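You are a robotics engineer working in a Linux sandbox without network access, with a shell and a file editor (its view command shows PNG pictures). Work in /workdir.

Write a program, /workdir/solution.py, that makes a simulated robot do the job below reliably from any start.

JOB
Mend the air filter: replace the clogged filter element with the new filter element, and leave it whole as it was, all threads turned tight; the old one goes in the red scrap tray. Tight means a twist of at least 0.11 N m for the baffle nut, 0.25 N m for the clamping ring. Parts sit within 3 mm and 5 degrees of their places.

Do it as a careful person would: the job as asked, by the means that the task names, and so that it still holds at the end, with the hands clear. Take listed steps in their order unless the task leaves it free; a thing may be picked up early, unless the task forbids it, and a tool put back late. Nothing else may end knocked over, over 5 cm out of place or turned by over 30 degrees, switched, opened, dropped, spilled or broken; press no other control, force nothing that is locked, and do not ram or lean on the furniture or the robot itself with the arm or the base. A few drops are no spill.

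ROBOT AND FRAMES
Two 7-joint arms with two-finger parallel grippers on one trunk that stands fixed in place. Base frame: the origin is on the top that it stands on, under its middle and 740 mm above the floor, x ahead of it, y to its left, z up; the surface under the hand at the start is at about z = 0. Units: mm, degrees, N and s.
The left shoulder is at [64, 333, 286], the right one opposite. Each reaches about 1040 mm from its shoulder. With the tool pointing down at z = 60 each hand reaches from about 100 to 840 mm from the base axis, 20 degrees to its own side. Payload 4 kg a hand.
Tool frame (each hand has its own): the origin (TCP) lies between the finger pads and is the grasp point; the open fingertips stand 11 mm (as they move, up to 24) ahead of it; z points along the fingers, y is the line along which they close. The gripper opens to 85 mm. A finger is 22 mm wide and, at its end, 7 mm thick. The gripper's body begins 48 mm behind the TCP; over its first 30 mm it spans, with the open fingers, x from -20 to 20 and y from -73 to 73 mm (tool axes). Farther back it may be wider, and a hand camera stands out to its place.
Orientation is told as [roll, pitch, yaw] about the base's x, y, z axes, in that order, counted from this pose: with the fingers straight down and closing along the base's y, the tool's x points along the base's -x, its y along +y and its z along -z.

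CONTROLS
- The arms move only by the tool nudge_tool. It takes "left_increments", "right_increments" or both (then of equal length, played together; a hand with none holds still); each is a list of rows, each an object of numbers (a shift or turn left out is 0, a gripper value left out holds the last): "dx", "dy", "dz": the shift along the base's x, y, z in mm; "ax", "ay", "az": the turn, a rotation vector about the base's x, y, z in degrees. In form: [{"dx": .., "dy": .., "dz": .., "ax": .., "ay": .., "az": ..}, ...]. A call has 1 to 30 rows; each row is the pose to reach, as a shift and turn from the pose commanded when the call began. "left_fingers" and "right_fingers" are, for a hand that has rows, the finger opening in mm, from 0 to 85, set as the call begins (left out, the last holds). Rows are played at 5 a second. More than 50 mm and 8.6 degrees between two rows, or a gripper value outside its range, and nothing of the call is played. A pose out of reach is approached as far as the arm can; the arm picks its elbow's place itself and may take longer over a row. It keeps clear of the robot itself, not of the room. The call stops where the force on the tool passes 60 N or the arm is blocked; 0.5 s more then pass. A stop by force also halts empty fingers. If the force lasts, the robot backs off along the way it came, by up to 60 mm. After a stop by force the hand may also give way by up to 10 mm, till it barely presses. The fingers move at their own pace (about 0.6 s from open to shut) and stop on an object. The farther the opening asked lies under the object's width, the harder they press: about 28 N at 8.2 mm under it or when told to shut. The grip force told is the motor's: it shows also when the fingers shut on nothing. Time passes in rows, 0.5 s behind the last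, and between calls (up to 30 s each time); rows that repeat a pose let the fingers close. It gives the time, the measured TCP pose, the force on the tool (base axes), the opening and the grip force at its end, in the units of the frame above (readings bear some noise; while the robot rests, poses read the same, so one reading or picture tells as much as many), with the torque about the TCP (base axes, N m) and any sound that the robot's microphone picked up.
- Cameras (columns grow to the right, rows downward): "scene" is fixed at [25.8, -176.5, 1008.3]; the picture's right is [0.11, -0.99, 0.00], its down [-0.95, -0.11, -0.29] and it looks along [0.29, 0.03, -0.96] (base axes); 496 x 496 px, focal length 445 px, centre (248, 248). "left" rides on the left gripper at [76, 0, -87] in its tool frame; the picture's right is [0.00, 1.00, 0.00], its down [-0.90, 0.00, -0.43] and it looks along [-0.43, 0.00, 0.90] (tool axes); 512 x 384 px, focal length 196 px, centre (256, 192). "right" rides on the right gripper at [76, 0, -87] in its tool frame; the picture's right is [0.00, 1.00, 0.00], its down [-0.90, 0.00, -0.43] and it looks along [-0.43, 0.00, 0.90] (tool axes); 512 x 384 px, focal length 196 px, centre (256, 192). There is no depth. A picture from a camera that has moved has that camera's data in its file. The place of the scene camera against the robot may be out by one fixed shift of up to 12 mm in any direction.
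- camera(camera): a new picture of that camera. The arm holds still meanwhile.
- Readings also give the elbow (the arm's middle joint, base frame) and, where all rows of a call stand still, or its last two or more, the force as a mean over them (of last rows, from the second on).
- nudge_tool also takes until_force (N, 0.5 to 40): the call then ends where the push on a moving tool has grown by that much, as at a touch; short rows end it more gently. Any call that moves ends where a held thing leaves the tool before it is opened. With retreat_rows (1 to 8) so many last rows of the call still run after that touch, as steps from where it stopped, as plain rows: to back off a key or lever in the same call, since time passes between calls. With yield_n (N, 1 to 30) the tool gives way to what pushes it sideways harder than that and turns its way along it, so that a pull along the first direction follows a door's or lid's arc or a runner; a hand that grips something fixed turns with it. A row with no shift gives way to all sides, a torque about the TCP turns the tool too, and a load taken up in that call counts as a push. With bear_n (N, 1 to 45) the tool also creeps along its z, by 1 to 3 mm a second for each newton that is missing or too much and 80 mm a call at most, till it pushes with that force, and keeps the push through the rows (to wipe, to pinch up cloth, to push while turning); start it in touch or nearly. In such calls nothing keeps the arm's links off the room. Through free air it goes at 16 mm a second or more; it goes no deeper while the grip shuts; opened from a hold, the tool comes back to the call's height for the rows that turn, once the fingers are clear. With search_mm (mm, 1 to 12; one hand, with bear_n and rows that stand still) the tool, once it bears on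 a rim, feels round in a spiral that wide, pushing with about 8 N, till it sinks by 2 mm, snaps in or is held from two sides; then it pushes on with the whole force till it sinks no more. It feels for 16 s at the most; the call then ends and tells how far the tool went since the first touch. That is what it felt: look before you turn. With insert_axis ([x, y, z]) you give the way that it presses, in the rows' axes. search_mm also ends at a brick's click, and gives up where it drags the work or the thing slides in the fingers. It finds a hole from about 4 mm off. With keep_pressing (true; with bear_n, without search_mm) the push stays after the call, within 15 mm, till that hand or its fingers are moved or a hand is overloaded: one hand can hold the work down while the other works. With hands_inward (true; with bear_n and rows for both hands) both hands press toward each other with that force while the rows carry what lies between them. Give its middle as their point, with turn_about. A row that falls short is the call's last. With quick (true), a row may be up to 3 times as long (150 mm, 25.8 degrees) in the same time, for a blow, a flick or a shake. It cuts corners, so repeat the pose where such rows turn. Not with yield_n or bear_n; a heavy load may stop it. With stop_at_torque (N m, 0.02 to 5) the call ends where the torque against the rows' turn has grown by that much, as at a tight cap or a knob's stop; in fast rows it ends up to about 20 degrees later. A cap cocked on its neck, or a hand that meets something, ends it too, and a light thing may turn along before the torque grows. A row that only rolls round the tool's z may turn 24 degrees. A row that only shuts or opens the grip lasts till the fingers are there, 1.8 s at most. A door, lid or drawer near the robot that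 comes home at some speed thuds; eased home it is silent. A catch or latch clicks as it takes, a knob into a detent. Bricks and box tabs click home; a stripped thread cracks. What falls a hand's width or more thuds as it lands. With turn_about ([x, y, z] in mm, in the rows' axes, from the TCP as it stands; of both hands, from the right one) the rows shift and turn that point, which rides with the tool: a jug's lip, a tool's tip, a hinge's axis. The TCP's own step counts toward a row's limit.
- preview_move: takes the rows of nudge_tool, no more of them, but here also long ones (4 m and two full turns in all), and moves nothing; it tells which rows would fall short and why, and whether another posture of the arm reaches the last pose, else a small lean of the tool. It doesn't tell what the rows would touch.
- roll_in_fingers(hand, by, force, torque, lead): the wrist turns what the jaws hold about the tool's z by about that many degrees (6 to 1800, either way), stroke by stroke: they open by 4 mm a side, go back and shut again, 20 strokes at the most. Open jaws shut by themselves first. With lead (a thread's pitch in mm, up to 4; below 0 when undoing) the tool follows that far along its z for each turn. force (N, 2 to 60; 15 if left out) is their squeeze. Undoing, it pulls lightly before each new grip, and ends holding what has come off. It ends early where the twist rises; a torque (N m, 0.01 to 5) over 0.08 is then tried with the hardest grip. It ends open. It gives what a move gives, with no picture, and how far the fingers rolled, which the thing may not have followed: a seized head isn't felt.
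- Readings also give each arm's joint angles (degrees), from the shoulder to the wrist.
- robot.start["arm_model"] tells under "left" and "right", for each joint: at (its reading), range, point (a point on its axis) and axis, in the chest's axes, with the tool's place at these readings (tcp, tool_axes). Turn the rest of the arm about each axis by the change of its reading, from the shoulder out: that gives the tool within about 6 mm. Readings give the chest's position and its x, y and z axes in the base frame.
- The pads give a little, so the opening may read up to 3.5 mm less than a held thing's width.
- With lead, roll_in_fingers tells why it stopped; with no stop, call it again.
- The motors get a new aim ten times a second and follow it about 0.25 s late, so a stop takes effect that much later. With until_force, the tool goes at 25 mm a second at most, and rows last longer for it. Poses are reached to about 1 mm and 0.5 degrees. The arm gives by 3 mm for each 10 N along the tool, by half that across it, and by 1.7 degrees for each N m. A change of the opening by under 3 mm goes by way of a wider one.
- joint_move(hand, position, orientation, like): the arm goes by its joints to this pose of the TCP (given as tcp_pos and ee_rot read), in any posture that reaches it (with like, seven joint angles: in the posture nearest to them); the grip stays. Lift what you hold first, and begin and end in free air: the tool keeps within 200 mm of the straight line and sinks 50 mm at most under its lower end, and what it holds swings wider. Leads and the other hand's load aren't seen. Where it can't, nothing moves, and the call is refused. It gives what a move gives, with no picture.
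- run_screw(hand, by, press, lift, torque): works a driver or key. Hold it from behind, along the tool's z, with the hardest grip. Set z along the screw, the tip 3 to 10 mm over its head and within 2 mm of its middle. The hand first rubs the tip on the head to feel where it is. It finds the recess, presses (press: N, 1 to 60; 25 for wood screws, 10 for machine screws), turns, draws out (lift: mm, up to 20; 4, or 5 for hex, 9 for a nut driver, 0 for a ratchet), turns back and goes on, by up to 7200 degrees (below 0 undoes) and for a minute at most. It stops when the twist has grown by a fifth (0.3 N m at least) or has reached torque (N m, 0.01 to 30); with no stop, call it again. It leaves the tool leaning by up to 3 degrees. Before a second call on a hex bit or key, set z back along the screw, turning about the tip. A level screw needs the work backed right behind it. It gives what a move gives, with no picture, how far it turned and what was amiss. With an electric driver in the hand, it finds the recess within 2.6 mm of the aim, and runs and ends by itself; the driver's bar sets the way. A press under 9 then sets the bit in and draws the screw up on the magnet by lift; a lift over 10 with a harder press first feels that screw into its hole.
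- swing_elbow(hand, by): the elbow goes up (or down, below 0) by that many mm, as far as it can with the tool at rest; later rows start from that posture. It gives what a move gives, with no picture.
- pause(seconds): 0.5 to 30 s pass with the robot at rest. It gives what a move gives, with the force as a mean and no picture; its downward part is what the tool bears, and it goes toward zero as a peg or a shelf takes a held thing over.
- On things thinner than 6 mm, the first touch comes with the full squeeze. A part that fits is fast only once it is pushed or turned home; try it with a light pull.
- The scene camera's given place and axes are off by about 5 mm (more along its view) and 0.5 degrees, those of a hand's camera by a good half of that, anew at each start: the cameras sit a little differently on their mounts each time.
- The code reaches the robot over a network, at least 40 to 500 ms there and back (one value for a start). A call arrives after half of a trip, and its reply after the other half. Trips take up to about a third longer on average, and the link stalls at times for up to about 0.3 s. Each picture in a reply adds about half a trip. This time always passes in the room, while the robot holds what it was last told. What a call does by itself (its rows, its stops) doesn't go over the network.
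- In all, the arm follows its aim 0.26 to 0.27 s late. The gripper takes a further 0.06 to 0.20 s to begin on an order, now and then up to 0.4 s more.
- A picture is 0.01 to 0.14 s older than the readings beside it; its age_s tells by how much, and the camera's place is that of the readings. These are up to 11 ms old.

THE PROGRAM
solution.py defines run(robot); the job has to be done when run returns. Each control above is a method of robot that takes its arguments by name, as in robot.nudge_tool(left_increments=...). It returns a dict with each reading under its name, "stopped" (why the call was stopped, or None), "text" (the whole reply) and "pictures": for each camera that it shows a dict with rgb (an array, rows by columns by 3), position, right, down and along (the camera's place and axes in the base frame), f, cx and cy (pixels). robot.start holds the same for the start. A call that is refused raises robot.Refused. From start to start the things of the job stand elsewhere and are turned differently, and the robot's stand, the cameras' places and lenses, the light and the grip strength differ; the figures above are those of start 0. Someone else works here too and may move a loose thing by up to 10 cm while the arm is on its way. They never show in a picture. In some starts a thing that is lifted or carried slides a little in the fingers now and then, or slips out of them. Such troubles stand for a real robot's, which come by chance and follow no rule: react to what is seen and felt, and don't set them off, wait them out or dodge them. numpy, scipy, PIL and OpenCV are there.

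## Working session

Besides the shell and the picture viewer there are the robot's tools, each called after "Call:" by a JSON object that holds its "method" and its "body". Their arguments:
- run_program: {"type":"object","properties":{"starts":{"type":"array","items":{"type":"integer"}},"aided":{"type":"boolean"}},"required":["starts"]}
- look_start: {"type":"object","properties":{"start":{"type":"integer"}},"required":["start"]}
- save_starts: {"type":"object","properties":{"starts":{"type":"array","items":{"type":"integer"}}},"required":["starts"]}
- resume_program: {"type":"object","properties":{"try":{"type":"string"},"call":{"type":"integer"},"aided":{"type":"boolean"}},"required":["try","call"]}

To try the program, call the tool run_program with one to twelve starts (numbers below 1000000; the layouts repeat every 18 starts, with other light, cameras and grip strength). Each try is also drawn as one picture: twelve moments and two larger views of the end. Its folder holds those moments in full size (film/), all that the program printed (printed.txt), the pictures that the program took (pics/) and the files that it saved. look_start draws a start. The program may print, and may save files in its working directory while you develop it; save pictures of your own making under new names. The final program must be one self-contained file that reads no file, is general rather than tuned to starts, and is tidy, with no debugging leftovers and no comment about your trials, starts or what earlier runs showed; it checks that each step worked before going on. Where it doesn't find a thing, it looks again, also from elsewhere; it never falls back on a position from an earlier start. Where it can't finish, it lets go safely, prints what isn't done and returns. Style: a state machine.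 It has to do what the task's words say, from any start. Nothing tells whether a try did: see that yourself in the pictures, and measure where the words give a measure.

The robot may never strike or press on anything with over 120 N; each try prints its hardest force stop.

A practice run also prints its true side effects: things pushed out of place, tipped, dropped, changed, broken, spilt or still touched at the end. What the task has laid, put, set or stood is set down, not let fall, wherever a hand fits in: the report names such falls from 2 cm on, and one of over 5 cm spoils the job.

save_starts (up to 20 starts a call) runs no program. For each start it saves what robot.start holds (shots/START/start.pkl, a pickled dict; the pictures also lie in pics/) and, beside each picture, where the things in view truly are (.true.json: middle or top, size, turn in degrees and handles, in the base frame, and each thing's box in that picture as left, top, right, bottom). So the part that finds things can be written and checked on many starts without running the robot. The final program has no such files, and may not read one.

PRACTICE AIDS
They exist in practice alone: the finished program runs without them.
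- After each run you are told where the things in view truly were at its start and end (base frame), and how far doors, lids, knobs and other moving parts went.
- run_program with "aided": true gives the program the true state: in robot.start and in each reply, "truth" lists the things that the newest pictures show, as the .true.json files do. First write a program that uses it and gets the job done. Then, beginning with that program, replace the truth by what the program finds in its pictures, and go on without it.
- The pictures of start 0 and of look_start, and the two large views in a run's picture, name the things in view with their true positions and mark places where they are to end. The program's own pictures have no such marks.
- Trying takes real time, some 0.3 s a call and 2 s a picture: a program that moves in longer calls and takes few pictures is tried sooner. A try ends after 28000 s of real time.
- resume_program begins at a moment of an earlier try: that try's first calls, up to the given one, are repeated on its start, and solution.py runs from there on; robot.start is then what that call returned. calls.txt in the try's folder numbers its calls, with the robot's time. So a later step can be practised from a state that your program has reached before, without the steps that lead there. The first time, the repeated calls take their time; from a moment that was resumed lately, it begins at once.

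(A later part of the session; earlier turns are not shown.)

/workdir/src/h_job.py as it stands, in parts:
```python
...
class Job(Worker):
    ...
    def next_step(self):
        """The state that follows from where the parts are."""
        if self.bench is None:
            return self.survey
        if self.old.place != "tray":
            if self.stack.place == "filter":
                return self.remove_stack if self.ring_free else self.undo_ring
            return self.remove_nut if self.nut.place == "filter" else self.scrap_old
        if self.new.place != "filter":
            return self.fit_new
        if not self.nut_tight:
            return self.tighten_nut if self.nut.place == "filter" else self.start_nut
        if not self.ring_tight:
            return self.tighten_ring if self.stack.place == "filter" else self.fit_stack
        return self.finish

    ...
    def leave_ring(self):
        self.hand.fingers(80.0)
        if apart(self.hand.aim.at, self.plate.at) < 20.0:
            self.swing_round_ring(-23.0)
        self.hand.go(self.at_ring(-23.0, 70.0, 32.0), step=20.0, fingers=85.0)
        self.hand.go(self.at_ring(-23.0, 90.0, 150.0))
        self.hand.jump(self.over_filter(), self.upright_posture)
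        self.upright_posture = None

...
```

```bash
cd /workdir; for s in 2 7 9 14; do f=runs/021_start$s/log.txt; echo "== $s $(grep '^## new' $f)"; sed -n '/STATE start_nut/,$p' $f | grep -E 'grew|tighten \[|>feel|seat_held>lower.*stopped|rose' | awk '{o=$1" "$3" "$4" "$5; for(i=10;i<=NF;i++) if ($i ~ /^(Tz|baf|cla|filb)/ || $(i-1)=="Tz") o=o" "$i; print o}' | sed 's/tighten_//; s/swing_round_ring//' | cut -c1-150; done
```

```text
== 2 ## new [ 200.31785278 -250.24393098   64.        ] 0.7596365339874297
239 start_nut>seat_held>lower [199.4,-251.2,136.5] [0.3,0.0,-101.5] Tz -0.01 bafnut[199,-251,117,20,0]
240 start_nut>seat_held>feel [199.9,-249.6,131.3] [0.4,-0.4,-101.6] Tz 0.01 bafnut[200,-250,112,20,0]
288 nut [199.7,-250.1,126.5] [0.3,0.0,-160.3] Tz -0.1 bafnut[200,-250,106,20,0]
290 nut>tighten [199.7,-250.3,127.1] [0.1,0.1,-147.6] Tz -0.01 bafnut[200,-250,106,16,0]
311 fit_stack>seat_held>lower [199.7,-249.4,155.9] [0.0,0.1,-121.5] Tz 0.0 filbow[200,-249,119,-89,0] clarin[200,-249,77,-42,1]
312 fit_stack>seat_held>feel [197.4,-251.7,148.4] [0.8,0.2,-121.6] Tz -0.02 filbow[198,-251,112,-89,1] clarin[200,-250,74,-44,0]
374 ring> [201.3,-245.1,77.5] [0.2,61.8,74.8] Tz -0.4 clarin[200,-250,68,-51,0]
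377 ring> [200.8,-244.9,78.7] [0.6,61.8,82.6] Tz -0.46 clarin[200,-250,68,-54,0]
== 7 ## new [ 200.14258306 -299.84325773   64.        ] 0.8099914940947641
242 start_nut>seat_held>lower [200.4,-299.1,132.5] [0.1,0.1,-102.6] Tz 0.0 bafnut[200,-300,112,-2,0]
290 nut [199.1,-300.5,126.8] [0.0,0.5,-155.4] Tz -0.1 bafnut[200,-300,106,-3,0]
292 nut>tighten [199.5,-300.6,126.2] [0.0,0.5,-141.0] Tz 0.01 bafnut[200,-300,106,-9,0]
310 fit_stack>seat_held>lower [200.1,-299.0,154.7] [0.0,0.4,-122.1] Tz -0.03 filbow[200,-299,119,-105,0] clarin[201,-300,76,-87,0]
311 fit_stack>seat_held>feel [199.6,-300.3,146.7] [-0.1,0.5,-122.2] Tz 0.01 filbow[200,-300,111,-105,0] clarin[200,-300,74,-87,0]
371 ring> [202.9,-296.1,77.3] [0.3,61.9,53.1] Tz 0.11 clarin[200,-300,68,-95,0]
374 ring> [200.8,-294.3,78.1] [0.1,61.8,82.6] Tz -0.46 clarin[200,-300,68,-97,0]
== 9 ## new [ 199.61568115 -251.25923145   64.        ] 0.8212463044043372
237 start_nut>seat_held>lower [199.5,-250.4,138.5] [0.1,-0.3,-101.4] Tz 0.01 bafnut[199,-253,118,117,0]
238 start_nut>seat_held>feel [200.4,-247.6,132.5] [0.1,-0.5,-101.5] Tz 0.0 bafnut[200,-250,112,118,0]
283 nut [198.2,-247.9,127.0] [0.0,-1.1,131.7] Tz -0.08 bafnut[200,-250,106,118,0]
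285 nut>tighten [199.8,-250.1,127.9] [0.2,-0.9,-142.4] Tz -0.01 bafnut[200,-250,106,111,0]
306 fit_stack>seat_held>lower [199.9,-251.1,155.6] [0.1,-0.3,-151.3] Tz 0.0 filbow[200,-252,119,-135,0] clarin[200,-251,77,-95,1]
307 fit_stack>seat_held>feel [198.2,-249.3,147.9] [0.5,0.7,-151.9] Tz 0.0 filbow[198,-249,111,-136,1] clarin[200,-250,74,-95,0]
367 ring> [201.7,-247.2,77.4] [0.0,61.9,61.6] Tz 0.12 clarin[200,-250,68,-105,0]
370 ring> [201.0,-245.7,78.3] [0.6,61.7,78.2] Tz -0.9 clarin[200,-250,68,-113,0]
== 14 ## new [ 199.20862471 -300.13639913   64.        ] 0.7335246074616242
239 start_nut>seat_held>lower [200.6,-300.1,135.8] [0.0,0.1,-102.6] Tz -0.01 bafnut[201,-300,116,85,0]
240 start_nut>seat_held>feel [200.3,-299.2,131.6] [-0.1,-0.8,-105.9] Tz -0.02 bafnut[200,-300,112,87,0]
288 nut [199.0,-300.5,127.5] [-0.3,0.2,-162.5] Tz -0.09 bafnut[200,-300,106,87,0]
290 nut>tighten [200.1,-299.9,126.9] [-0.1,0.5,-149.9] Tz 0.0 bafnut[200,-300,106,73,0]
313 fit_stack>seat_held>lower [200.2,-300.3,155.4] [-0.1,0.0,-152.5] Tz 0.0 filbow[202,-299,119,-45,0] clarin[201,-300,77,-29,1]
314 fit_stack>seat_held>feel [196.9,-299.9,148.0] [0.5,0.1,-152.4] Tz 0.02 filbow[199,-299,111,-45,1] clarin[200,-300,74,-30,0]
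375 ring> [201.3,-295.7,77.6] [-0.2,62.0,76.1] Tz -0.36 clarin[200,-300,68,-38,0]
378 ring> [201.3,-295.3,78.1] [-0.2,61.7,75.3] Tz 0.01 clarin[200,-300,68,-48,0]
```

```bash
cd /workdir; ls; wc -l src/*; cat src/a_head.py src/b_parts.py
```

```text
dev
pics
runs
shots
solution.py
src
start0
   63 src/a_head.py
   94 src/b_parts.py
  129 src/c_view.py
  118 src/d_find.py
  146 src/e_hand.py
  105 src/f_bench.py
  337 src/g_work.py
  304 src/h_job.py
    2 src/z_run.py
 1298 total
"""Replaces the element of an air filter.

The left arm undoes the clamping ring, sets bowl, guard and ring aside together,
undoes the baffle nut, lays the clogged element in the scrap tray, and builds the
filter up again round the new element. Units: mm, degrees, N and N m.
"""
import math
from dataclasses import dataclass, replace

import cv2
import numpy as np
from scipy import ndimage
from scipy.optimize import least_squares
from scipy.spatial.transform import Rotation

UP = np.array([0.0, 0.0, 1.0])


class Trouble(Exception):
    """A step did not work."""


# ---------------------------------------------------------------- geometry

def heading(angle):
    return np.array([math.cos(math.radians(angle)), math.sin(math.radians(angle)), 0.0])


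def bearing(vector):
    return math.degrees(math.atan2(vector[1], vector[0]))


def wrap(angle):
    return (angle + 180.0) % 360.0 - 180.0


def flat(point):
    return np.array([point[0], point[1], 0.0])


def apart(first, second):
    return math.hypot(first[0] - second[0], first[1] - second[1])


def turned(vector):
    return Rotation.from_rotvec(vector, degrees=True).as_matrix()


def drum(radius, low, high):
    """Points on both rims of an upright cylinder."""
    angles = np.linspace(0.0, 2.0 * np.pi, 36, endpoint=False)
    return np.array([[radius * math.cos(a), radius * math.sin(a), z] for z in (low, high) for a in angles])


def block(half_x, half_y, low, high):
    return np.array([[sx * half_x, sy * half_y, z] for z in (low, high) for sx in (-1, 1) for sy in (-1, 1)], float)


def placed(bodies, position, yaw=0.0):
    rotation = turned(UP * yaw)
    return [body @ rotation.T + position for body in bodies]


# ---------------------------------------------------------------- the parts

@dataclass(frozen=True, eq=False)
class Shape:
    """How a thing looks in one way of resting: convex bodies about the point under its middle."""
    bodies: list
    material: str
    patches: tuple          # flat patches to search for, each with its material
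    period: float = 0.0     # the turn after which it looks the same; 0 if it is round
    holes: tuple = ()
    fill: float = 0.75      # how much of it shows the material
    lean: float = 0.0       # of its axis from upright, toward its own x
    foot: tuple = (0.0, 0.0, 0.0)

    def yaws(self):
        return np.arange(0.0, min(self.period, 180.0), 15.0) if self.period else [0.0]

    def tipped(self, lean, period):
        """The same thing fallen over."""
        rotation, points = turned([0.0, lean, 0.0]), np.vstack(self.bodies)
        middle = rotation @ UP * points[:, 2].max() / 2.0
        foot = -np.array([middle[0], 0.0, (points @ rotation.T)[:, 2].min()])
        bodies = [body @ rotation.T + foot for body in self.bodies]
        patch = np.vstack(bodies) * [1.0, 1.0, 0.0] + UP * (foot + middle)[2]
        return replace(self, bodies=bodies, patches=((patch, self.material),), period=period,
                       holes=() if period else self.holes, lean=lean, foot=tuple(foot))


STACK_BODIES = [drum(30.0, 0.0, 19.0), drum(22.5, 19.0, 64.0), np.r_[drum(20.0, 64.0, 74.0), drum(13.0, 74.0, 86.0)],
                drum(4.7, 87.0, 100.0)]
HEAD_BODIES = [block(40.0, 60.0, 0.0, 9.0), block(31.0, 31.0, 6.0, 56.0), block(11.0, 41.0, 20.0, 44.0),
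               drum(26.0, 56.0, 70.0), drum(3.0, 70.0, 110.0)]
STACK_SEAT, ELEMENT_SEAT, NUT_SEAT = 60.0, 64.0, 96.0

TRAY_WALLS = [block(2.0, 45.0, 0.0, 25.0) + [side * 53.0, 0.0, 0.0] for side in (-1, 1)] + \
             [block(55.0, 2.0, 0.0, 25.0) + [0.0, side * 43.0, 0.0] for side in (-1, 1)]
TRAY_FLOOR = 4.0

PLATE = Shape([block(40.0, 60.0, 6.0, 6.0)], "grey", ((block(40.0, 60.0, 6.0, 6.0), "grey"),), 180.0)
TRAY = Shape([block(54.0, 44.0, 0.0, 25.0)], "red", ((block(55.0, 45.0, 18.0, 18.0), "red"),), 180.0)
STACK = Shape(STACK_BODIES, "foreign", ((drum(5.5, 94.0, 94.0), "bronze"),))
NIPPLE = Shape(STACK_BODIES[3:], "bronze", STACK.patches)
NUT = Shape([drum(15.5, 0.0, 4.0), drum(11.4, 4.0, 20.0)], "grey", ((drum(14.5, 8.0, 8.0), "grey"),),
            holes=(drum(3.2, 20.0, 20.0),))
NEW_ELEMENT = Shape([drum(13.0, 0.0, 32.0)], "bronze",
                    ((drum(13.0, 32.0, 32.0), "bronze"), (drum(14.0, 16.0, 16.0), "brown")),
                    holes=(drum(8.0, 32.0, 32.0),), fill=0.35)
OLD_ELEMENT = Shape([drum(13.0, 0.0, 32.0)], "sooty", ((drum(14.0, 16.0, 16.0), "sooty"),))

FALLEN = {STACK: (STACK.tipped(99.0, 360.0),),
          NUT: (NUT.tipped(180.0, 0.0), NUT.tipped(104.0, 360.0)),
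          NEW_ELEMENT: (NEW_ELEMENT.tipped(90.0, 180.0),),
          OLD_ELEMENT: (OLD_ELEMENT.tipped(90.0, 180.0),)}


@dataclass
class Sighting:
    shape: Shape
    at: np.ndarray
    yaw: float = 0.0
    score: float = 0.0

    def bodies(self):
        return placed(self.shape.bodies, self.at, self.yaw)

    def axis(self):
        return turned(UP * self.yaw) @ turned([0.0, self.shape.lean, 0.0]) @ UP

    def foot(self):
        return self.at + turned(UP * self.yaw) @ self.shape.foot


@dataclass(eq=False)
class Part:
    """A part that gets handled: how it is held, and where it is now."""
    name: str
    shape: Shape
    seat: float         # height of its foot when it is on the filter
    pad: float          # how far from its foot the middle of the pads takes it
    width: float        # what the fingers read on it
    opening: float      # how far they open to pass over it
    lift: float         # how far it has to rise from its seat to be off the filter
    place: str = "filter"
    seen: Sighting = None

    @property
    def radius(self):
        return float(np.vstack(self.shape.bodies)[:, 0].max())

    @property
    def height(self):
        return float(np.vstack(self.shape.bodies)[:, 2].max())
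```

```bash
cd /workdir; cat src/c_view.py src/d_find.py
```

```text
# ---------------------------------------------------------------- pictures

def ramp(values, low, high):
    return np.clip((values - low) / (high - low), 0.0, 1.0).astype(np.float32)


class View:
    """A picture, its camera's place, and how much each pixel looks like each material."""

    def __init__(self, picture, opening=None, mount=np.zeros(6)):
        self.rgb = picture["rgb"].astype(np.float32)
        self.focal = picture["f"]
        self.centre = np.array([picture["cx"], picture["cy"]]) - 0.5
        self.told = (np.array(picture["position"], float),
                     np.array([picture["right"], picture["down"], picture["along"]], float).T)
        self.remount(mount)
        self.clear = self._unhidden(opening)
        self._tell_materials()

    def remount(self, mount):
        """Corrects the camera's place by a shift and a turn in its own axes."""
        origin, axes = self.told
        self.origin = origin + axes @ mount[:3]
        self.axes = axes @ turned(mount[3:])

    def _unhidden(self, opening):
        rows, columns = np.indices(self.rgb.shape[:2])
        if opening is None:
            return np.ones(rows.shape, np.float32)
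        aside = np.abs(columns - self.centre[0]) / self.focal
        below = (rows - self.centre[1]) / self.focal
        over_fingers = below < 0.07 + 0.6 * np.maximum(0.0, aside - 0.46)
        between_fingers = (aside < opening / 272.0 - 0.03) & (below < 0.55)
        return (over_fingers | between_fingers).astype(np.float32)

    def _tell_materials(self):
        """Colours are judged against the bench's wood, which takes out the camera's cast."""
        logs = np.log(cv2.GaussianBlur(self.rgb, (0, 0), 0.7) + 6.0)
        warm, yellow, light = logs[..., 0] - logs[..., 1], logs[..., 1] - logs[..., 2], logs.mean(axis=2)
        woody = ((light > 4.0) & (warm + yellow > 0.39) & (np.abs(warm - 0.22) < 0.14)
                 & (np.abs(yellow - 0.34) < 0.14))
        if woody.sum() < 200:
            warm, yellow, light = warm - 0.2, yellow - 0.32, light - 4.9
        else:
            counts, warms, yellows = np.histogram2d(warm[woody], yellow[woody], 28, ((0.08, 0.36), (0.2, 0.48)))
            i, j = np.unravel_index(cv2.GaussianBlur(counts, (0, 0), 2.0).argmax(), counts.shape)
            woody &= np.hypot(warm - warms[i], yellow - yellows[j]) < 0.08
            warm, yellow, light = (channel - np.median(channel[woody]) for channel in (warm, yellow, light))
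        pale = -0.55 * warm - 0.83 * yellow
        streak = cv2.morphologyEx(light, cv2.MORPH_BLACKHAT, np.ones((9, 9), np.uint8))
        self.shares = {"red": ramp(np.minimum(warm, warm - yellow + 0.1), 0.14, 0.34),
                       "bronze": ramp(np.minimum(yellow, yellow - warm + 0.14), 0.08, 0.2),
                       "grey": ramp(pale, 0.09, 0.21),
                       "dark": ramp(-light, 0.95, 1.35)}
        self.shares["foreign"] = np.max(list(self.shares.values()), axis=0)
        self.shares["bare"] = ((self.shares["foreign"] < 0.4) & (streak < 0.32)).astype(np.float32)
        self.shares["depth"] = -light / 0.8
        self.shares["brown"] = np.maximum(self.shares["bronze"], ramp(-light, 0.6, 1.0) * (1.0 - self.shares["red"]))
        self.shares["blue"] = ramp(pale, 0.38, 0.52)
        self.shares["sooty"] = ramp(-light - np.maximum(warm, 0.0), 0.55, 0.95)

    def material(self, name):
        return self.shares[name] * self.clear

    def project(self, points):
        local = (np.asarray(points) - self.origin) @ self.axes
        return self.centre + self.focal * local[..., :2] / np.maximum(local[..., 2:], 1.0)

    def at_height(self, pixel, height):
        ray = self.axes @ np.append((np.asarray(pixel) - self.centre) / self.focal, 1.0)
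        return self.origin + ray * (height - self.origin[2]) / min(ray[2], -1e-3)

    @staticmethod
    def sample(image, pixels):
        """The image's values at these pixels, 0 outside it."""
        where = np.moveaxis(pixels[..., ::-1], -1, 0)
        return ndimage.map_coordinates(image, where, order=1, mode="constant")

    def mask(self, bodies, grow=0):
        image = np.zeros(self.rgb.shape[:2], np.uint8)
        for body in bodies:
            hull = cv2.convexHull(np.clip(self.project(body), -4000, 4000).astype(np.float32))
            cv2.fillConvexPoly(image, np.round(hull * 16).astype(np.int32), 1, shift=4)
        if grow:
            image = cv2.dilate(image, cv2.getStructuringElement(cv2.MORPH_ELLIPSE, (2 * grow + 1,) * 2))
        return image > 0

    def outline(self, bodies, hidden_by=()):
        """Points on the visible outline of these bodies, with its outward normals in the picture."""
        shapes = [self.project(body).astype(np.float32) for body in list(bodies) + list(hidden_by)]
        hulls = [cv2.convexHull(shape, returnPoints=False).ravel() for shape in shapes]
        points, normals = [], []
        for index, body in enumerate(bodies):
            shape, hull = shapes[index], hulls[index]
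            others = [(shapes[k][hulls[k]], 0.0 if k < len(bodies) else -3.0)
                      for k in range(len(shapes)) if k != index]
            for start, end in zip(hull, np.roll(hull, -1)):
                side = shape[end] - shape[start]
                length = float(np.hypot(*side))
                if not 1e-3 < length < 2000.0:
                    continue
                count = max(1, round(length / 2.0))
                for share in (np.arange(count) + 0.5) / count:
                    pixel = tuple(float(v) for v in shape[start] + share * side)
                    if all(cv2.pointPolygonTest(other, pixel, True) < margin for other, margin in others):
                        points.append(body[start] + share * (body[end] - body[start]))
                        normals.append([side[1] / length, -side[0] / length])
        return np.reshape(points, (-1, 3)), np.reshape(normals, (-1, 2))

    def edges(self, points, normals, material, reach):
        """Where the material ends along each normal: pixels, and which of them were found."""
        pixels = self.project(points)
        steps = np.arange(-reach - 2.5, reach + 2.6, 0.5)
        lines = pixels[:, None] + steps[:, None] * normals[:, None]
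        drop = ndimage.correlate1d(self.sample(material, lines), [0.2] * 5 + [0.0] + [-0.2] * 5, mode="nearest")
        best = (drop - 0.02 * np.abs(steps))[:, 5:-5].argmax(axis=1) + 5
        found = drop[np.arange(len(best)), best] > 0.4
        across = np.linspace(-2.5, 2.5, 11)
        lines = pixels[:, None] + (steps[best][:, None] + across)[..., None] * normals[:, None]
        colours = np.stack([self.sample(self.rgb[..., k], lines) for k in range(3)], axis=-1)
        inner, outer = colours[:, :2].mean(axis=1), colours[:, -2:].mean(axis=1)
        contrast = inner - outer
        share = np.einsum("nkc,nc->nk", colours - outer[:, None], contrast)
        share /= np.maximum((contrast ** 2).sum(axis=1), 1.0)[:, None]
        offsets = steps[best] + np.clip(5.5 * (np.clip(share, -0.2, 1.2).mean(axis=1) - 0.5), -1.5, 1.5)
        found &= self.sample(self.clear, lines).min(axis=1) > 0.99
        return pixels + offsets[:, None] * normals, found


# ---------------------------------------------------------------- finding things

def likely_places(view, shape, patch, material, centre, span, hidden_by, count):
    """Places and turns at which a patch of the shape stands out from its surroundings."""
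    size = float(np.linalg.norm(patch[:, :2], axis=1).max())
    cell = 3.0 if size > 40.0 else 1.5
    ticks = np.arange(-span - size, span + size + cell, cell)
    grid = np.stack(np.broadcast_arrays(ticks[:, None], ticks, patch[0, 2]), axis=-1) + centre
    seen = view.sample(view.material(material) * ~view.mask(hidden_by), view.project(grid))
    half = int((size + 10.0) / cell) + 1
    scores = []
    for yaw in shape.yaws():
        corners = (patch @ turned(UP * yaw).T)[:, 1::-1] / cell + half
        inside = np.zeros((2 * half + 1,) * 2, np.uint8)
        cv2.fillConvexPoly(inside, cv2.convexHull(np.round(corners).astype(np.int32)), 1)
        gap = ndimage.distance_transform_edt(1 - inside) * cell
        around = (gap > 2.0) & (gap < 10.0)
        kernel = inside / inside.sum() - around / around.sum()
        scores.append(cv2.filter2D(seen, -1, kernel.astype(np.float32), borderType=cv2.BORDER_CONSTANT))
    best = np.max(scores, axis=0)
    peaks = np.argwhere((best == ndimage.maximum_filter(best, half)) & (best > 0.25))
    peaks = sorted(peaks.tolist(), key=lambda peak: -best[tuple(peak)])[:count]
    turns = np.argmax(scores, axis=0)
    return [Sighting(shape, flat(grid[i, j]) + UP * centre[2], shape.yaws()[turns[i, j]]) for i, j in peaks]


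def trace(view, thing, covers, reach):
    """The thing's visible outline and hole: model points, normals, pixels of the edges, and which were found."""
    parts = []
    for bodies, material in ((thing.shape.bodies, thing.shape.material), (thing.shape.holes, "depth")):
        points, normals = view.outline(placed(bodies, thing.at, thing.yaw), covers)
        visible = view.sample(view.clear, view.project(points) + 3.0 * normals) > 0.99
        points, normals = points[visible], normals[visible]
        parts.append((points, normals, *view.edges(points, normals, view.material(material), reach)))
    return [np.concatenate(arrays) for arrays in zip(*parts)]


def fit(view, guess, hidden_by=(), reaches=(7, 4, 2, 2)):
    """Moves a guess on its level until its outline lies on the picture's edges, and scores it."""
    thing, shape = replace(guess, score=0.0), guess.shape
    for reach in reaches:
        covers = hidden_by(thing.at, thing.yaw) if callable(hidden_by) else hidden_by
        points, normals, pixels, found = trace(view, thing, covers, reach)
        if found.sum() < 10 or np.linalg.eigvalsh(normals[found].T @ normals[found])[0] < 2.5:
            return thing
        offsets = points[found] - thing.at

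        def misses(change):
            moved = offsets @ turned(UP * change[2]).T + thing.at + flat(change)
            gaps = ((view.project(moved) - pixels[found]) * normals[found]).sum(axis=1)
            return np.r_[gaps, change[2] * (0.01 if shape.period else 10.0)]

        solved = least_squares(misses, np.zeros(3), loss="cauchy" if reach < 3 else "soft_l1", f_scale=0.7)
        thing = Sighting(shape, thing.at + flat(solved.x), thing.yaw + (solved.x[2] if shape.period else 0.0))
    whole = view.mask(thing.bodies())
    inside = whole & ~view.mask(covers) & (view.clear > 0)
    if inside.sum() > 0.25 * whole.sum():
        on_edge = np.exp(-0.5 * (solved.fun[:-1] / 1.3) ** 2).sum() / len(found)
        thing.score = float(on_edge * min(1.0, view.material(shape.material)[inside].mean() / shape.fill))
    return thing


def search(view, shapes, centre, span, hidden_by=(), count=5):
    """Sightings of any of these shapes within span of centre, on its level, the best first."""
    plain = () if callable(hidden_by) else hidden_by
    fits = [fit(view, replace(guess, yaw=guess.yaw + extra), hidden_by)
            for shape in shapes for patch in shape.patches
            for guess in likely_places(view, shape, *patch, centre, span, plain, count)
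            for extra in np.arange(0.0, shape.period or 1.0, 90.0)]
    return sorted((found for found in fits if apart(found.at, centre) <= 1.42 * span), key=lambda found: -found.score)


def tower(at, yaw):
    """What stands on the filter's plate when the filter is whole."""
    return placed(HEAD_BODIES[1:], at, yaw) + placed(STACK_BODIES, at + UP * STACK_SEAT)


def find_filter(views):
    """The plate that bears the filter's blue head, from the picture that shows it best, or None."""
    found = []
    for view in views:
        for plate in search(view, [PLATE], np.array([350.0, 0.0, 0.0]), 600.0, tower, count=8):
            head = view.mask(placed(HEAD_BODIES[1:2], plate.at, plate.yaw))
            if plate.score > 0.7 and view.material("blue")[head].mean() > 0.13:
                found.append(plate)
    return max(found, key=lambda plate: plate.score, default=None)


def calibrate(views, plate):
    """Fits the filter's place and the error of the hand camera's mount to views from several sides."""
    state = np.r_[plate.at[:2], plate.yaw, np.zeros(9)]
    for reach in (8, 5, 3, 2, 2):
        at, traces = flat(state), []
        for view in views:
            view.remount(state[3:9])
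            for kind, bodies, covers, material in (
                    (0, placed(PLATE.bodies, at, state[2]), tower(at, state[2]), "grey"),
                    (1, placed(NIPPLE.bodies, at + UP * STACK_SEAT), (), "bronze")):
                points, normals = view.outline(bodies, covers)
                pixels, found = view.edges(points, normals, view.material(material), reach)
                own = (points[found] - at) @ turned(UP * state[2])
                traces.append((view, kind, own, normals[found], pixels[found]))

        def misses(values):
            gaps = []
            for view, kind, own, normals, pixels in traces:
                view.remount(values[3:9])
                moved = own @ turned(UP * values[2]).T + flat(values) + UP * kind * values[11]
                gaps.append(((view.project(moved) - pixels) * normals).sum(axis=1) + values[9 + kind])
            return np.concatenate(gaps + [values[3:] * [0.4, 0.4, 0.4, 4.0, 4.0, 4.0, 1.0, 1.0, 0.5]])

        state = least_squares(misses, state, loss="soft_l1", f_scale=0.3).x
    gaps = np.abs(misses(state))
    if (gaps < 1.0).sum() < 60 * len(views):
        raise Trouble("the views of the filter do not agree")
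    return Sighting(PLATE, flat(state), state[2]), state[3:9]
```

```bash
cd /workdir; cat src/e_hand.py src/f_bench.py
```

```text
# ---------------------------------------------------------------- moving a hand

@dataclass(frozen=True)
class Pose:
    """The TCP, the turn about the vertical, and the lean about the fingers' closing line."""
    at: np.ndarray
    yaw: float
    tilt: float = 0.0

    def axes(self):
        return turned(UP * self.yaw) @ turned([0.0, self.tilt, 0.0]) @ np.diag([-1.0, 1.0, -1.0])

    def raised(self, by):
        return replace(self, at=self.at + UP * by)

    def level(self, height):
        return replace(self, at=flat(self.at) + UP * height)

    def numbers(self):
        return np.r_[self.at, self.yaw, self.tilt]


def between(start, end, step=45.0, turn=8.0):
    """Evenly spaced poses after start, up to end."""
    change = end.numbers() - start.numbers()
    count = max(1, math.ceil(max(np.linalg.norm(change[:3]) / step, math.hypot(*change[3:]) / turn) - 1e-6))
    rows = start.numbers() + np.outer(np.arange(1, count + 1) / count, change)
    return [Pose(row[:3], row[3], row[4]) for row in rows]


class Hand:
    def __init__(self, robot, side):
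        self.robot, self.side = robot, side
        self.reply = robot.start
        self.aim = Pose(self.read("tcp_pos"), self.read("ee_rot")[2], self.read("ee_rot")[1])
        self.opening = float(self.read("width"))
        joints = np.array(robot.start["arm_model"][side]["point"]) + robot.start["chest position"]
        self.shoulder = np.r_[joints[0, :2], joints[1, 2]]

    def read(self, name):
        return np.array(self.reply[f"{self.side}_{name}"], float)

    def measured(self):
        _, tilt, yaw = self.read("ee_rot")
        return Pose(self.read("tcp_pos"), self.aim.yaw + wrap(yaw - self.aim.yaw), tilt)

    def _rows(self, poses):
        rows, turn = [], np.zeros(3)
        for pose in poses:
            short = Rotation.from_matrix(pose.axes() @ self.aim.axes().T).as_rotvec(degrees=True)
            long = short - 360.0 * short / max(np.linalg.norm(short), 1.0)
            turn = long if np.linalg.norm(long - turn) < np.linalg.norm(short - turn) else short
            rows.append(self._row(pose.at - self.aim.at, turn))
        return rows

    @staticmethod
    def _row(shift, turn):
        return dict(zip(("dx", "dy", "dz", "ax", "ay", "az"), map(float, np.r_[shift, turn])))

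    def _nudge(self, rows, **options):
        self.reply = self.robot.nudge_tool(**{f"{self.side}_increments": rows}, **options)

    def play(self, poses, fingers=None, **options):
        """Runs through the poses. True if a touch or twist that was asked for ended it."""
        if fingers is not None:
            self.opening = options[f"{self.side}_fingers"] = float(fingers)
        poses = list(poses)
        while poses:
            count = 1
            while count < min(30, len(poses)) and abs(poses[count].yaw - self.aim.yaw) < 165.0:
                count += 1
            batch, poses = poses[:count], poses[count:]
            self._nudge(self._rows(batch), **options)
            stop = self.reply["stopped"]
            if stop or "out of reach" in self.reply["text"]:
                self.aim = self._got_to(batch) if stop and "asked" in stop else self.measured()
                if stop and "asked" in stop:
                    return True
                raise Trouble(stop or "a pose was out of the arm's reach")
            self.aim = batch[-1]
        return False

    def _got_to(self, poses):
        line = [pose for start, end in zip([self.aim] + poses, poses) for pose in between(start, end, 0.2, 0.2)]
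        yaw = self.read("ee_rot")[2]
        return min(line, key=lambda pose: math.hypot(np.linalg.norm(pose.at - self.read("tcp_pos")),
                                                     wrap(pose.yaw - yaw)))

    def go(self, pose, step=45.0, turn=8.0, rest=0, **options):
        return self.play(between(self.aim, pose, step, turn) + [pose] * rest, **options)

    def can_follow(self, poses):
        """Whether the arm gets through these poses without meeting a limit or the robot itself."""
        for scale in (1.0, 1.5, 2.2, 3.3, 5.0):
            line = [pose for pair in zip([self.aim] + poses, poses) for pose in between(*pair, 60 * scale, 15 * scale)]
            if len(line) <= 30:
                break
        try:
            reply = self.robot.preview_move(**{f"{self.side}_increments": self._rows(line)})
        except self.robot.Refused:
            return False
        return "fall short" not in reply["text"]

    def jump(self, pose, like):
        """Goes by the joints, for a change of the wrist's posture."""
        try:
            self.reply = self.robot.joint_move(hand=self.side, position=[float(v) for v in pose.at],
                                               orientation=[0.0, float(pose.tilt), float(wrap(pose.yaw))],
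                                               like=[float(v) for v in like])
        except self.robot.Refused as refusal:
            raise Trouble(str(refusal)) from None
        self.aim = pose
        if self.reply["stopped"]:
            self.aim = self.measured()
            raise Trouble(self.reply["stopped"])

    def settle(self, within=0.8, tries=4):
        """Trims the commanded pose until the measured one is where it was meant to be."""
        for _ in range(tries):
            shift = self.aim.at - self.read("tcp_pos")
            axes = Rotation.from_euler("xyz", self.read("ee_rot"), degrees=True).as_matrix() @ np.diag([-1, 1, -1])
            turn = Rotation.from_matrix(self.aim.axes() @ axes.T).as_rotvec(degrees=True)
            if math.hypot(*shift[:2]) < within and abs(shift[2]) < 1.2 and np.linalg.norm(turn) < 0.7:
                return
            self._nudge([self._row(0.7 * np.clip(shift, -5, 5), 0.7 * np.clip(turn, -3, 3))] * 2)
            if self.reply["stopped"]:
                self.aim = self.measured()
                raise Trouble(self.reply["stopped"])

    def fingers(self, opening, rest=3):
        """Sets the fingers and gives the width that they come to."""
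        self.play([self.aim] * rest, fingers=opening)
        return float(self.read("width"))

    def feel(self, width, force):
        """Presses down and feels round in a spiral for the hole or the seat."""
        self._nudge(self._rows([self.aim] * 3), bear_n=force, search_mm=width, insert_axis=[0.0, 0.0, -1.0])
        self.aim = replace(self.aim, at=self.read("tcp_pos"))

    def tighten(self, by, lead, torque):
        """Rolls what is between the fingers clockwise. True if the twist rose to this torque."""
        self.reply = self.robot.roll_in_fingers(hand=self.side, by=by, lead=lead, torque=torque)
        self.aim, self.opening = replace(self.measured(), tilt=self.aim.tilt), float(self.read("width"))
        return "rose to the torque" in (self.reply["stopped"] or "")


# ---------------------------------------------------------------- room to move

CELL = 5.0
GRID = (120, 130, 52)
PAD_AHEAD, PAD_HALF = 12.0, 11.0


class Bench:
    """How high the strange things on the bench may be: what was never seen as bare wood counts as solid."""

    def __init__(self, plate, views, known):
        self.corner = plate.at - [280.0, 280.0, 0.0]
        cells = np.moveaxis(np.indices(GRID, np.float32), 0, -1) * CELL + self.corner.astype(np.float32)
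        self.floor = cells[:, :, 0]
        votes = np.zeros(GRID, np.uint8)
        for view in views:
            bare = (view.material("bare") > 0.5) | view.mask(known + plate.bodies(), grow=3)
            bare &= ~view.mask(tower(plate.at, plate.yaw), grow=3) & (view.clear > 0)
            votes += view.sample(bare.astype(np.float32), view.project(cells)) > 0.9
        free = votes >= 2
        self.clutter = np.where(free.any(axis=2), free.argmax(axis=2), GRID[2]) * CELL
        self.clutter[self._footprint(placed([block(55.0, 75.0, 0.0, 0.0)], plate.at, plate.yaw)[0])] = 0.0

    def _footprint(self, body):
        image = np.zeros(GRID[:2], np.uint8)
        corners = ((body - self.corner)[:, 1::-1] / CELL * 16).astype(np.int32)
        cv2.fillConvexPoly(image, cv2.convexHull(corners), 1, shift=4)
        return image > 0

    def heights(self, bodies):
        heights = self.clutter.copy()
        for body in bodies:
            under = self._footprint(body)
            heights[under] = np.maximum(heights[under], body[:, 2].max())
        return heights

    def cluttered(self, thing):
        return (self.clutter[self._footprint(np.vstack(thing.bodies()))] > 0.0).mean() > 0.5


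class Space:
    """The distance from any point to the nearest obstacle."""

    def __init__(self, bench, bodies):
        self.corner = bench.corner
        self.heights = bench.heights(bodies)
        self.distance = ndimage.distance_transform_edt(np.arange(GRID[2]) * CELL >= self.heights[..., None]) * CELL

    def gaps(self, balls):
        """The free room round each ball, given as rows of x, y, z and radius."""
        where = (balls[:, :3] - self.corner).T / CELL
        return ndimage.map_coordinates(self.distance, where, order=1, mode="nearest") - CELL / 2.0 - balls[:, 3]

    def crowding(self, balls):
        return float((np.maximum(0.0, 16.0 - self.gaps(balls)) ** 2).sum() / 16.0)


def hand_balls(pose, opening):
    """Fingers, knuckles, wrist and camera as balls."""
    half = opening / 2.0
    balls = [[80.0, 0.0, -97.0, 30.0], [0.0, 0.0, -105.0, 42.0], [0.0, 0.0, -150.0, 44.0],
             [0.0, 0.0, -210.0, 48.0], [0.0, 0.0, -270.0, 48.0]]
    for side in (-1.0, 1.0):
        balls += [[0.0, side * (half + 15.0), -26.0, 14.0], [0.0, side * (half / 2.0 + 32.0), -56.0, 22.0]]
        balls += [[x, side * (half + 3.5), z, 5.0] for x in (-6.0, 6.0) for z in (18.0, 0.0)]
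    balls = np.array(balls)
    return np.c_[balls[:, :3] @ pose.axes().T + pose.at, balls[:, 3]]


def overhang(lean):
    """How far a pad's corner stands out from its middle when the pad leans."""
    return PAD_HALF * (abs(math.cos(math.radians(lean))) + abs(math.sin(math.radians(lean))))


def gripping(part, seen, yaw, tilt=0.0):
    """The pose in which the pads take a part that rests as seen."""
    along = Pose(seen.at, yaw, tilt).axes()[:, 2]
    across = math.degrees(math.acos(np.clip(-along @ seen.axis(), -1.0, 1.0)))
    pads = seen.foot() + seen.axis() * (part.pad - PAD_HALF + overhang(across))
    pads[2] = max(pads[2], seen.at[2] + overhang(tilt) + 2.0)
    return Pose(pads - PAD_AHEAD * along, yaw, tilt)


class Hold:
    """A part as it lies in the fingers, in the tool's frame."""

    def __init__(self, part, pose, width):
        self.part, self.width = part, width
        ends = [part.seen.foot() + share * part.height * part.seen.axis() for share in (0.5, 0.0, 1.0)]
        points = (np.vstack([ends] + [body[::6] for body in part.seen.bodies()]) - pose.at) @ pose.axes()
        self.points = points - [0.0, points[0, 1], 0.0]

    def over(self, spot, yaw, tilt):
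        """The pose in which the part, or else the fingertips, just come down on a spot."""
        axes = Pose(spot, yaw, tilt).axes()
        points = self.points @ axes.T
        lowest = min(points[:, 2].min(), PAD_AHEAD * axes[2, 2] - overhang(tilt))
        return Pose(spot - flat(points[0]) - UP * lowest, yaw, tilt)

    def balls(self, pose):
        """The hand and the part, with room for the part to slide down."""
        points = self.points @ pose.axes().T + pose.at - 5.0 * UP
        return np.r_[hand_balls(pose, self.width), np.c_[points, np.zeros(len(points))]]
```

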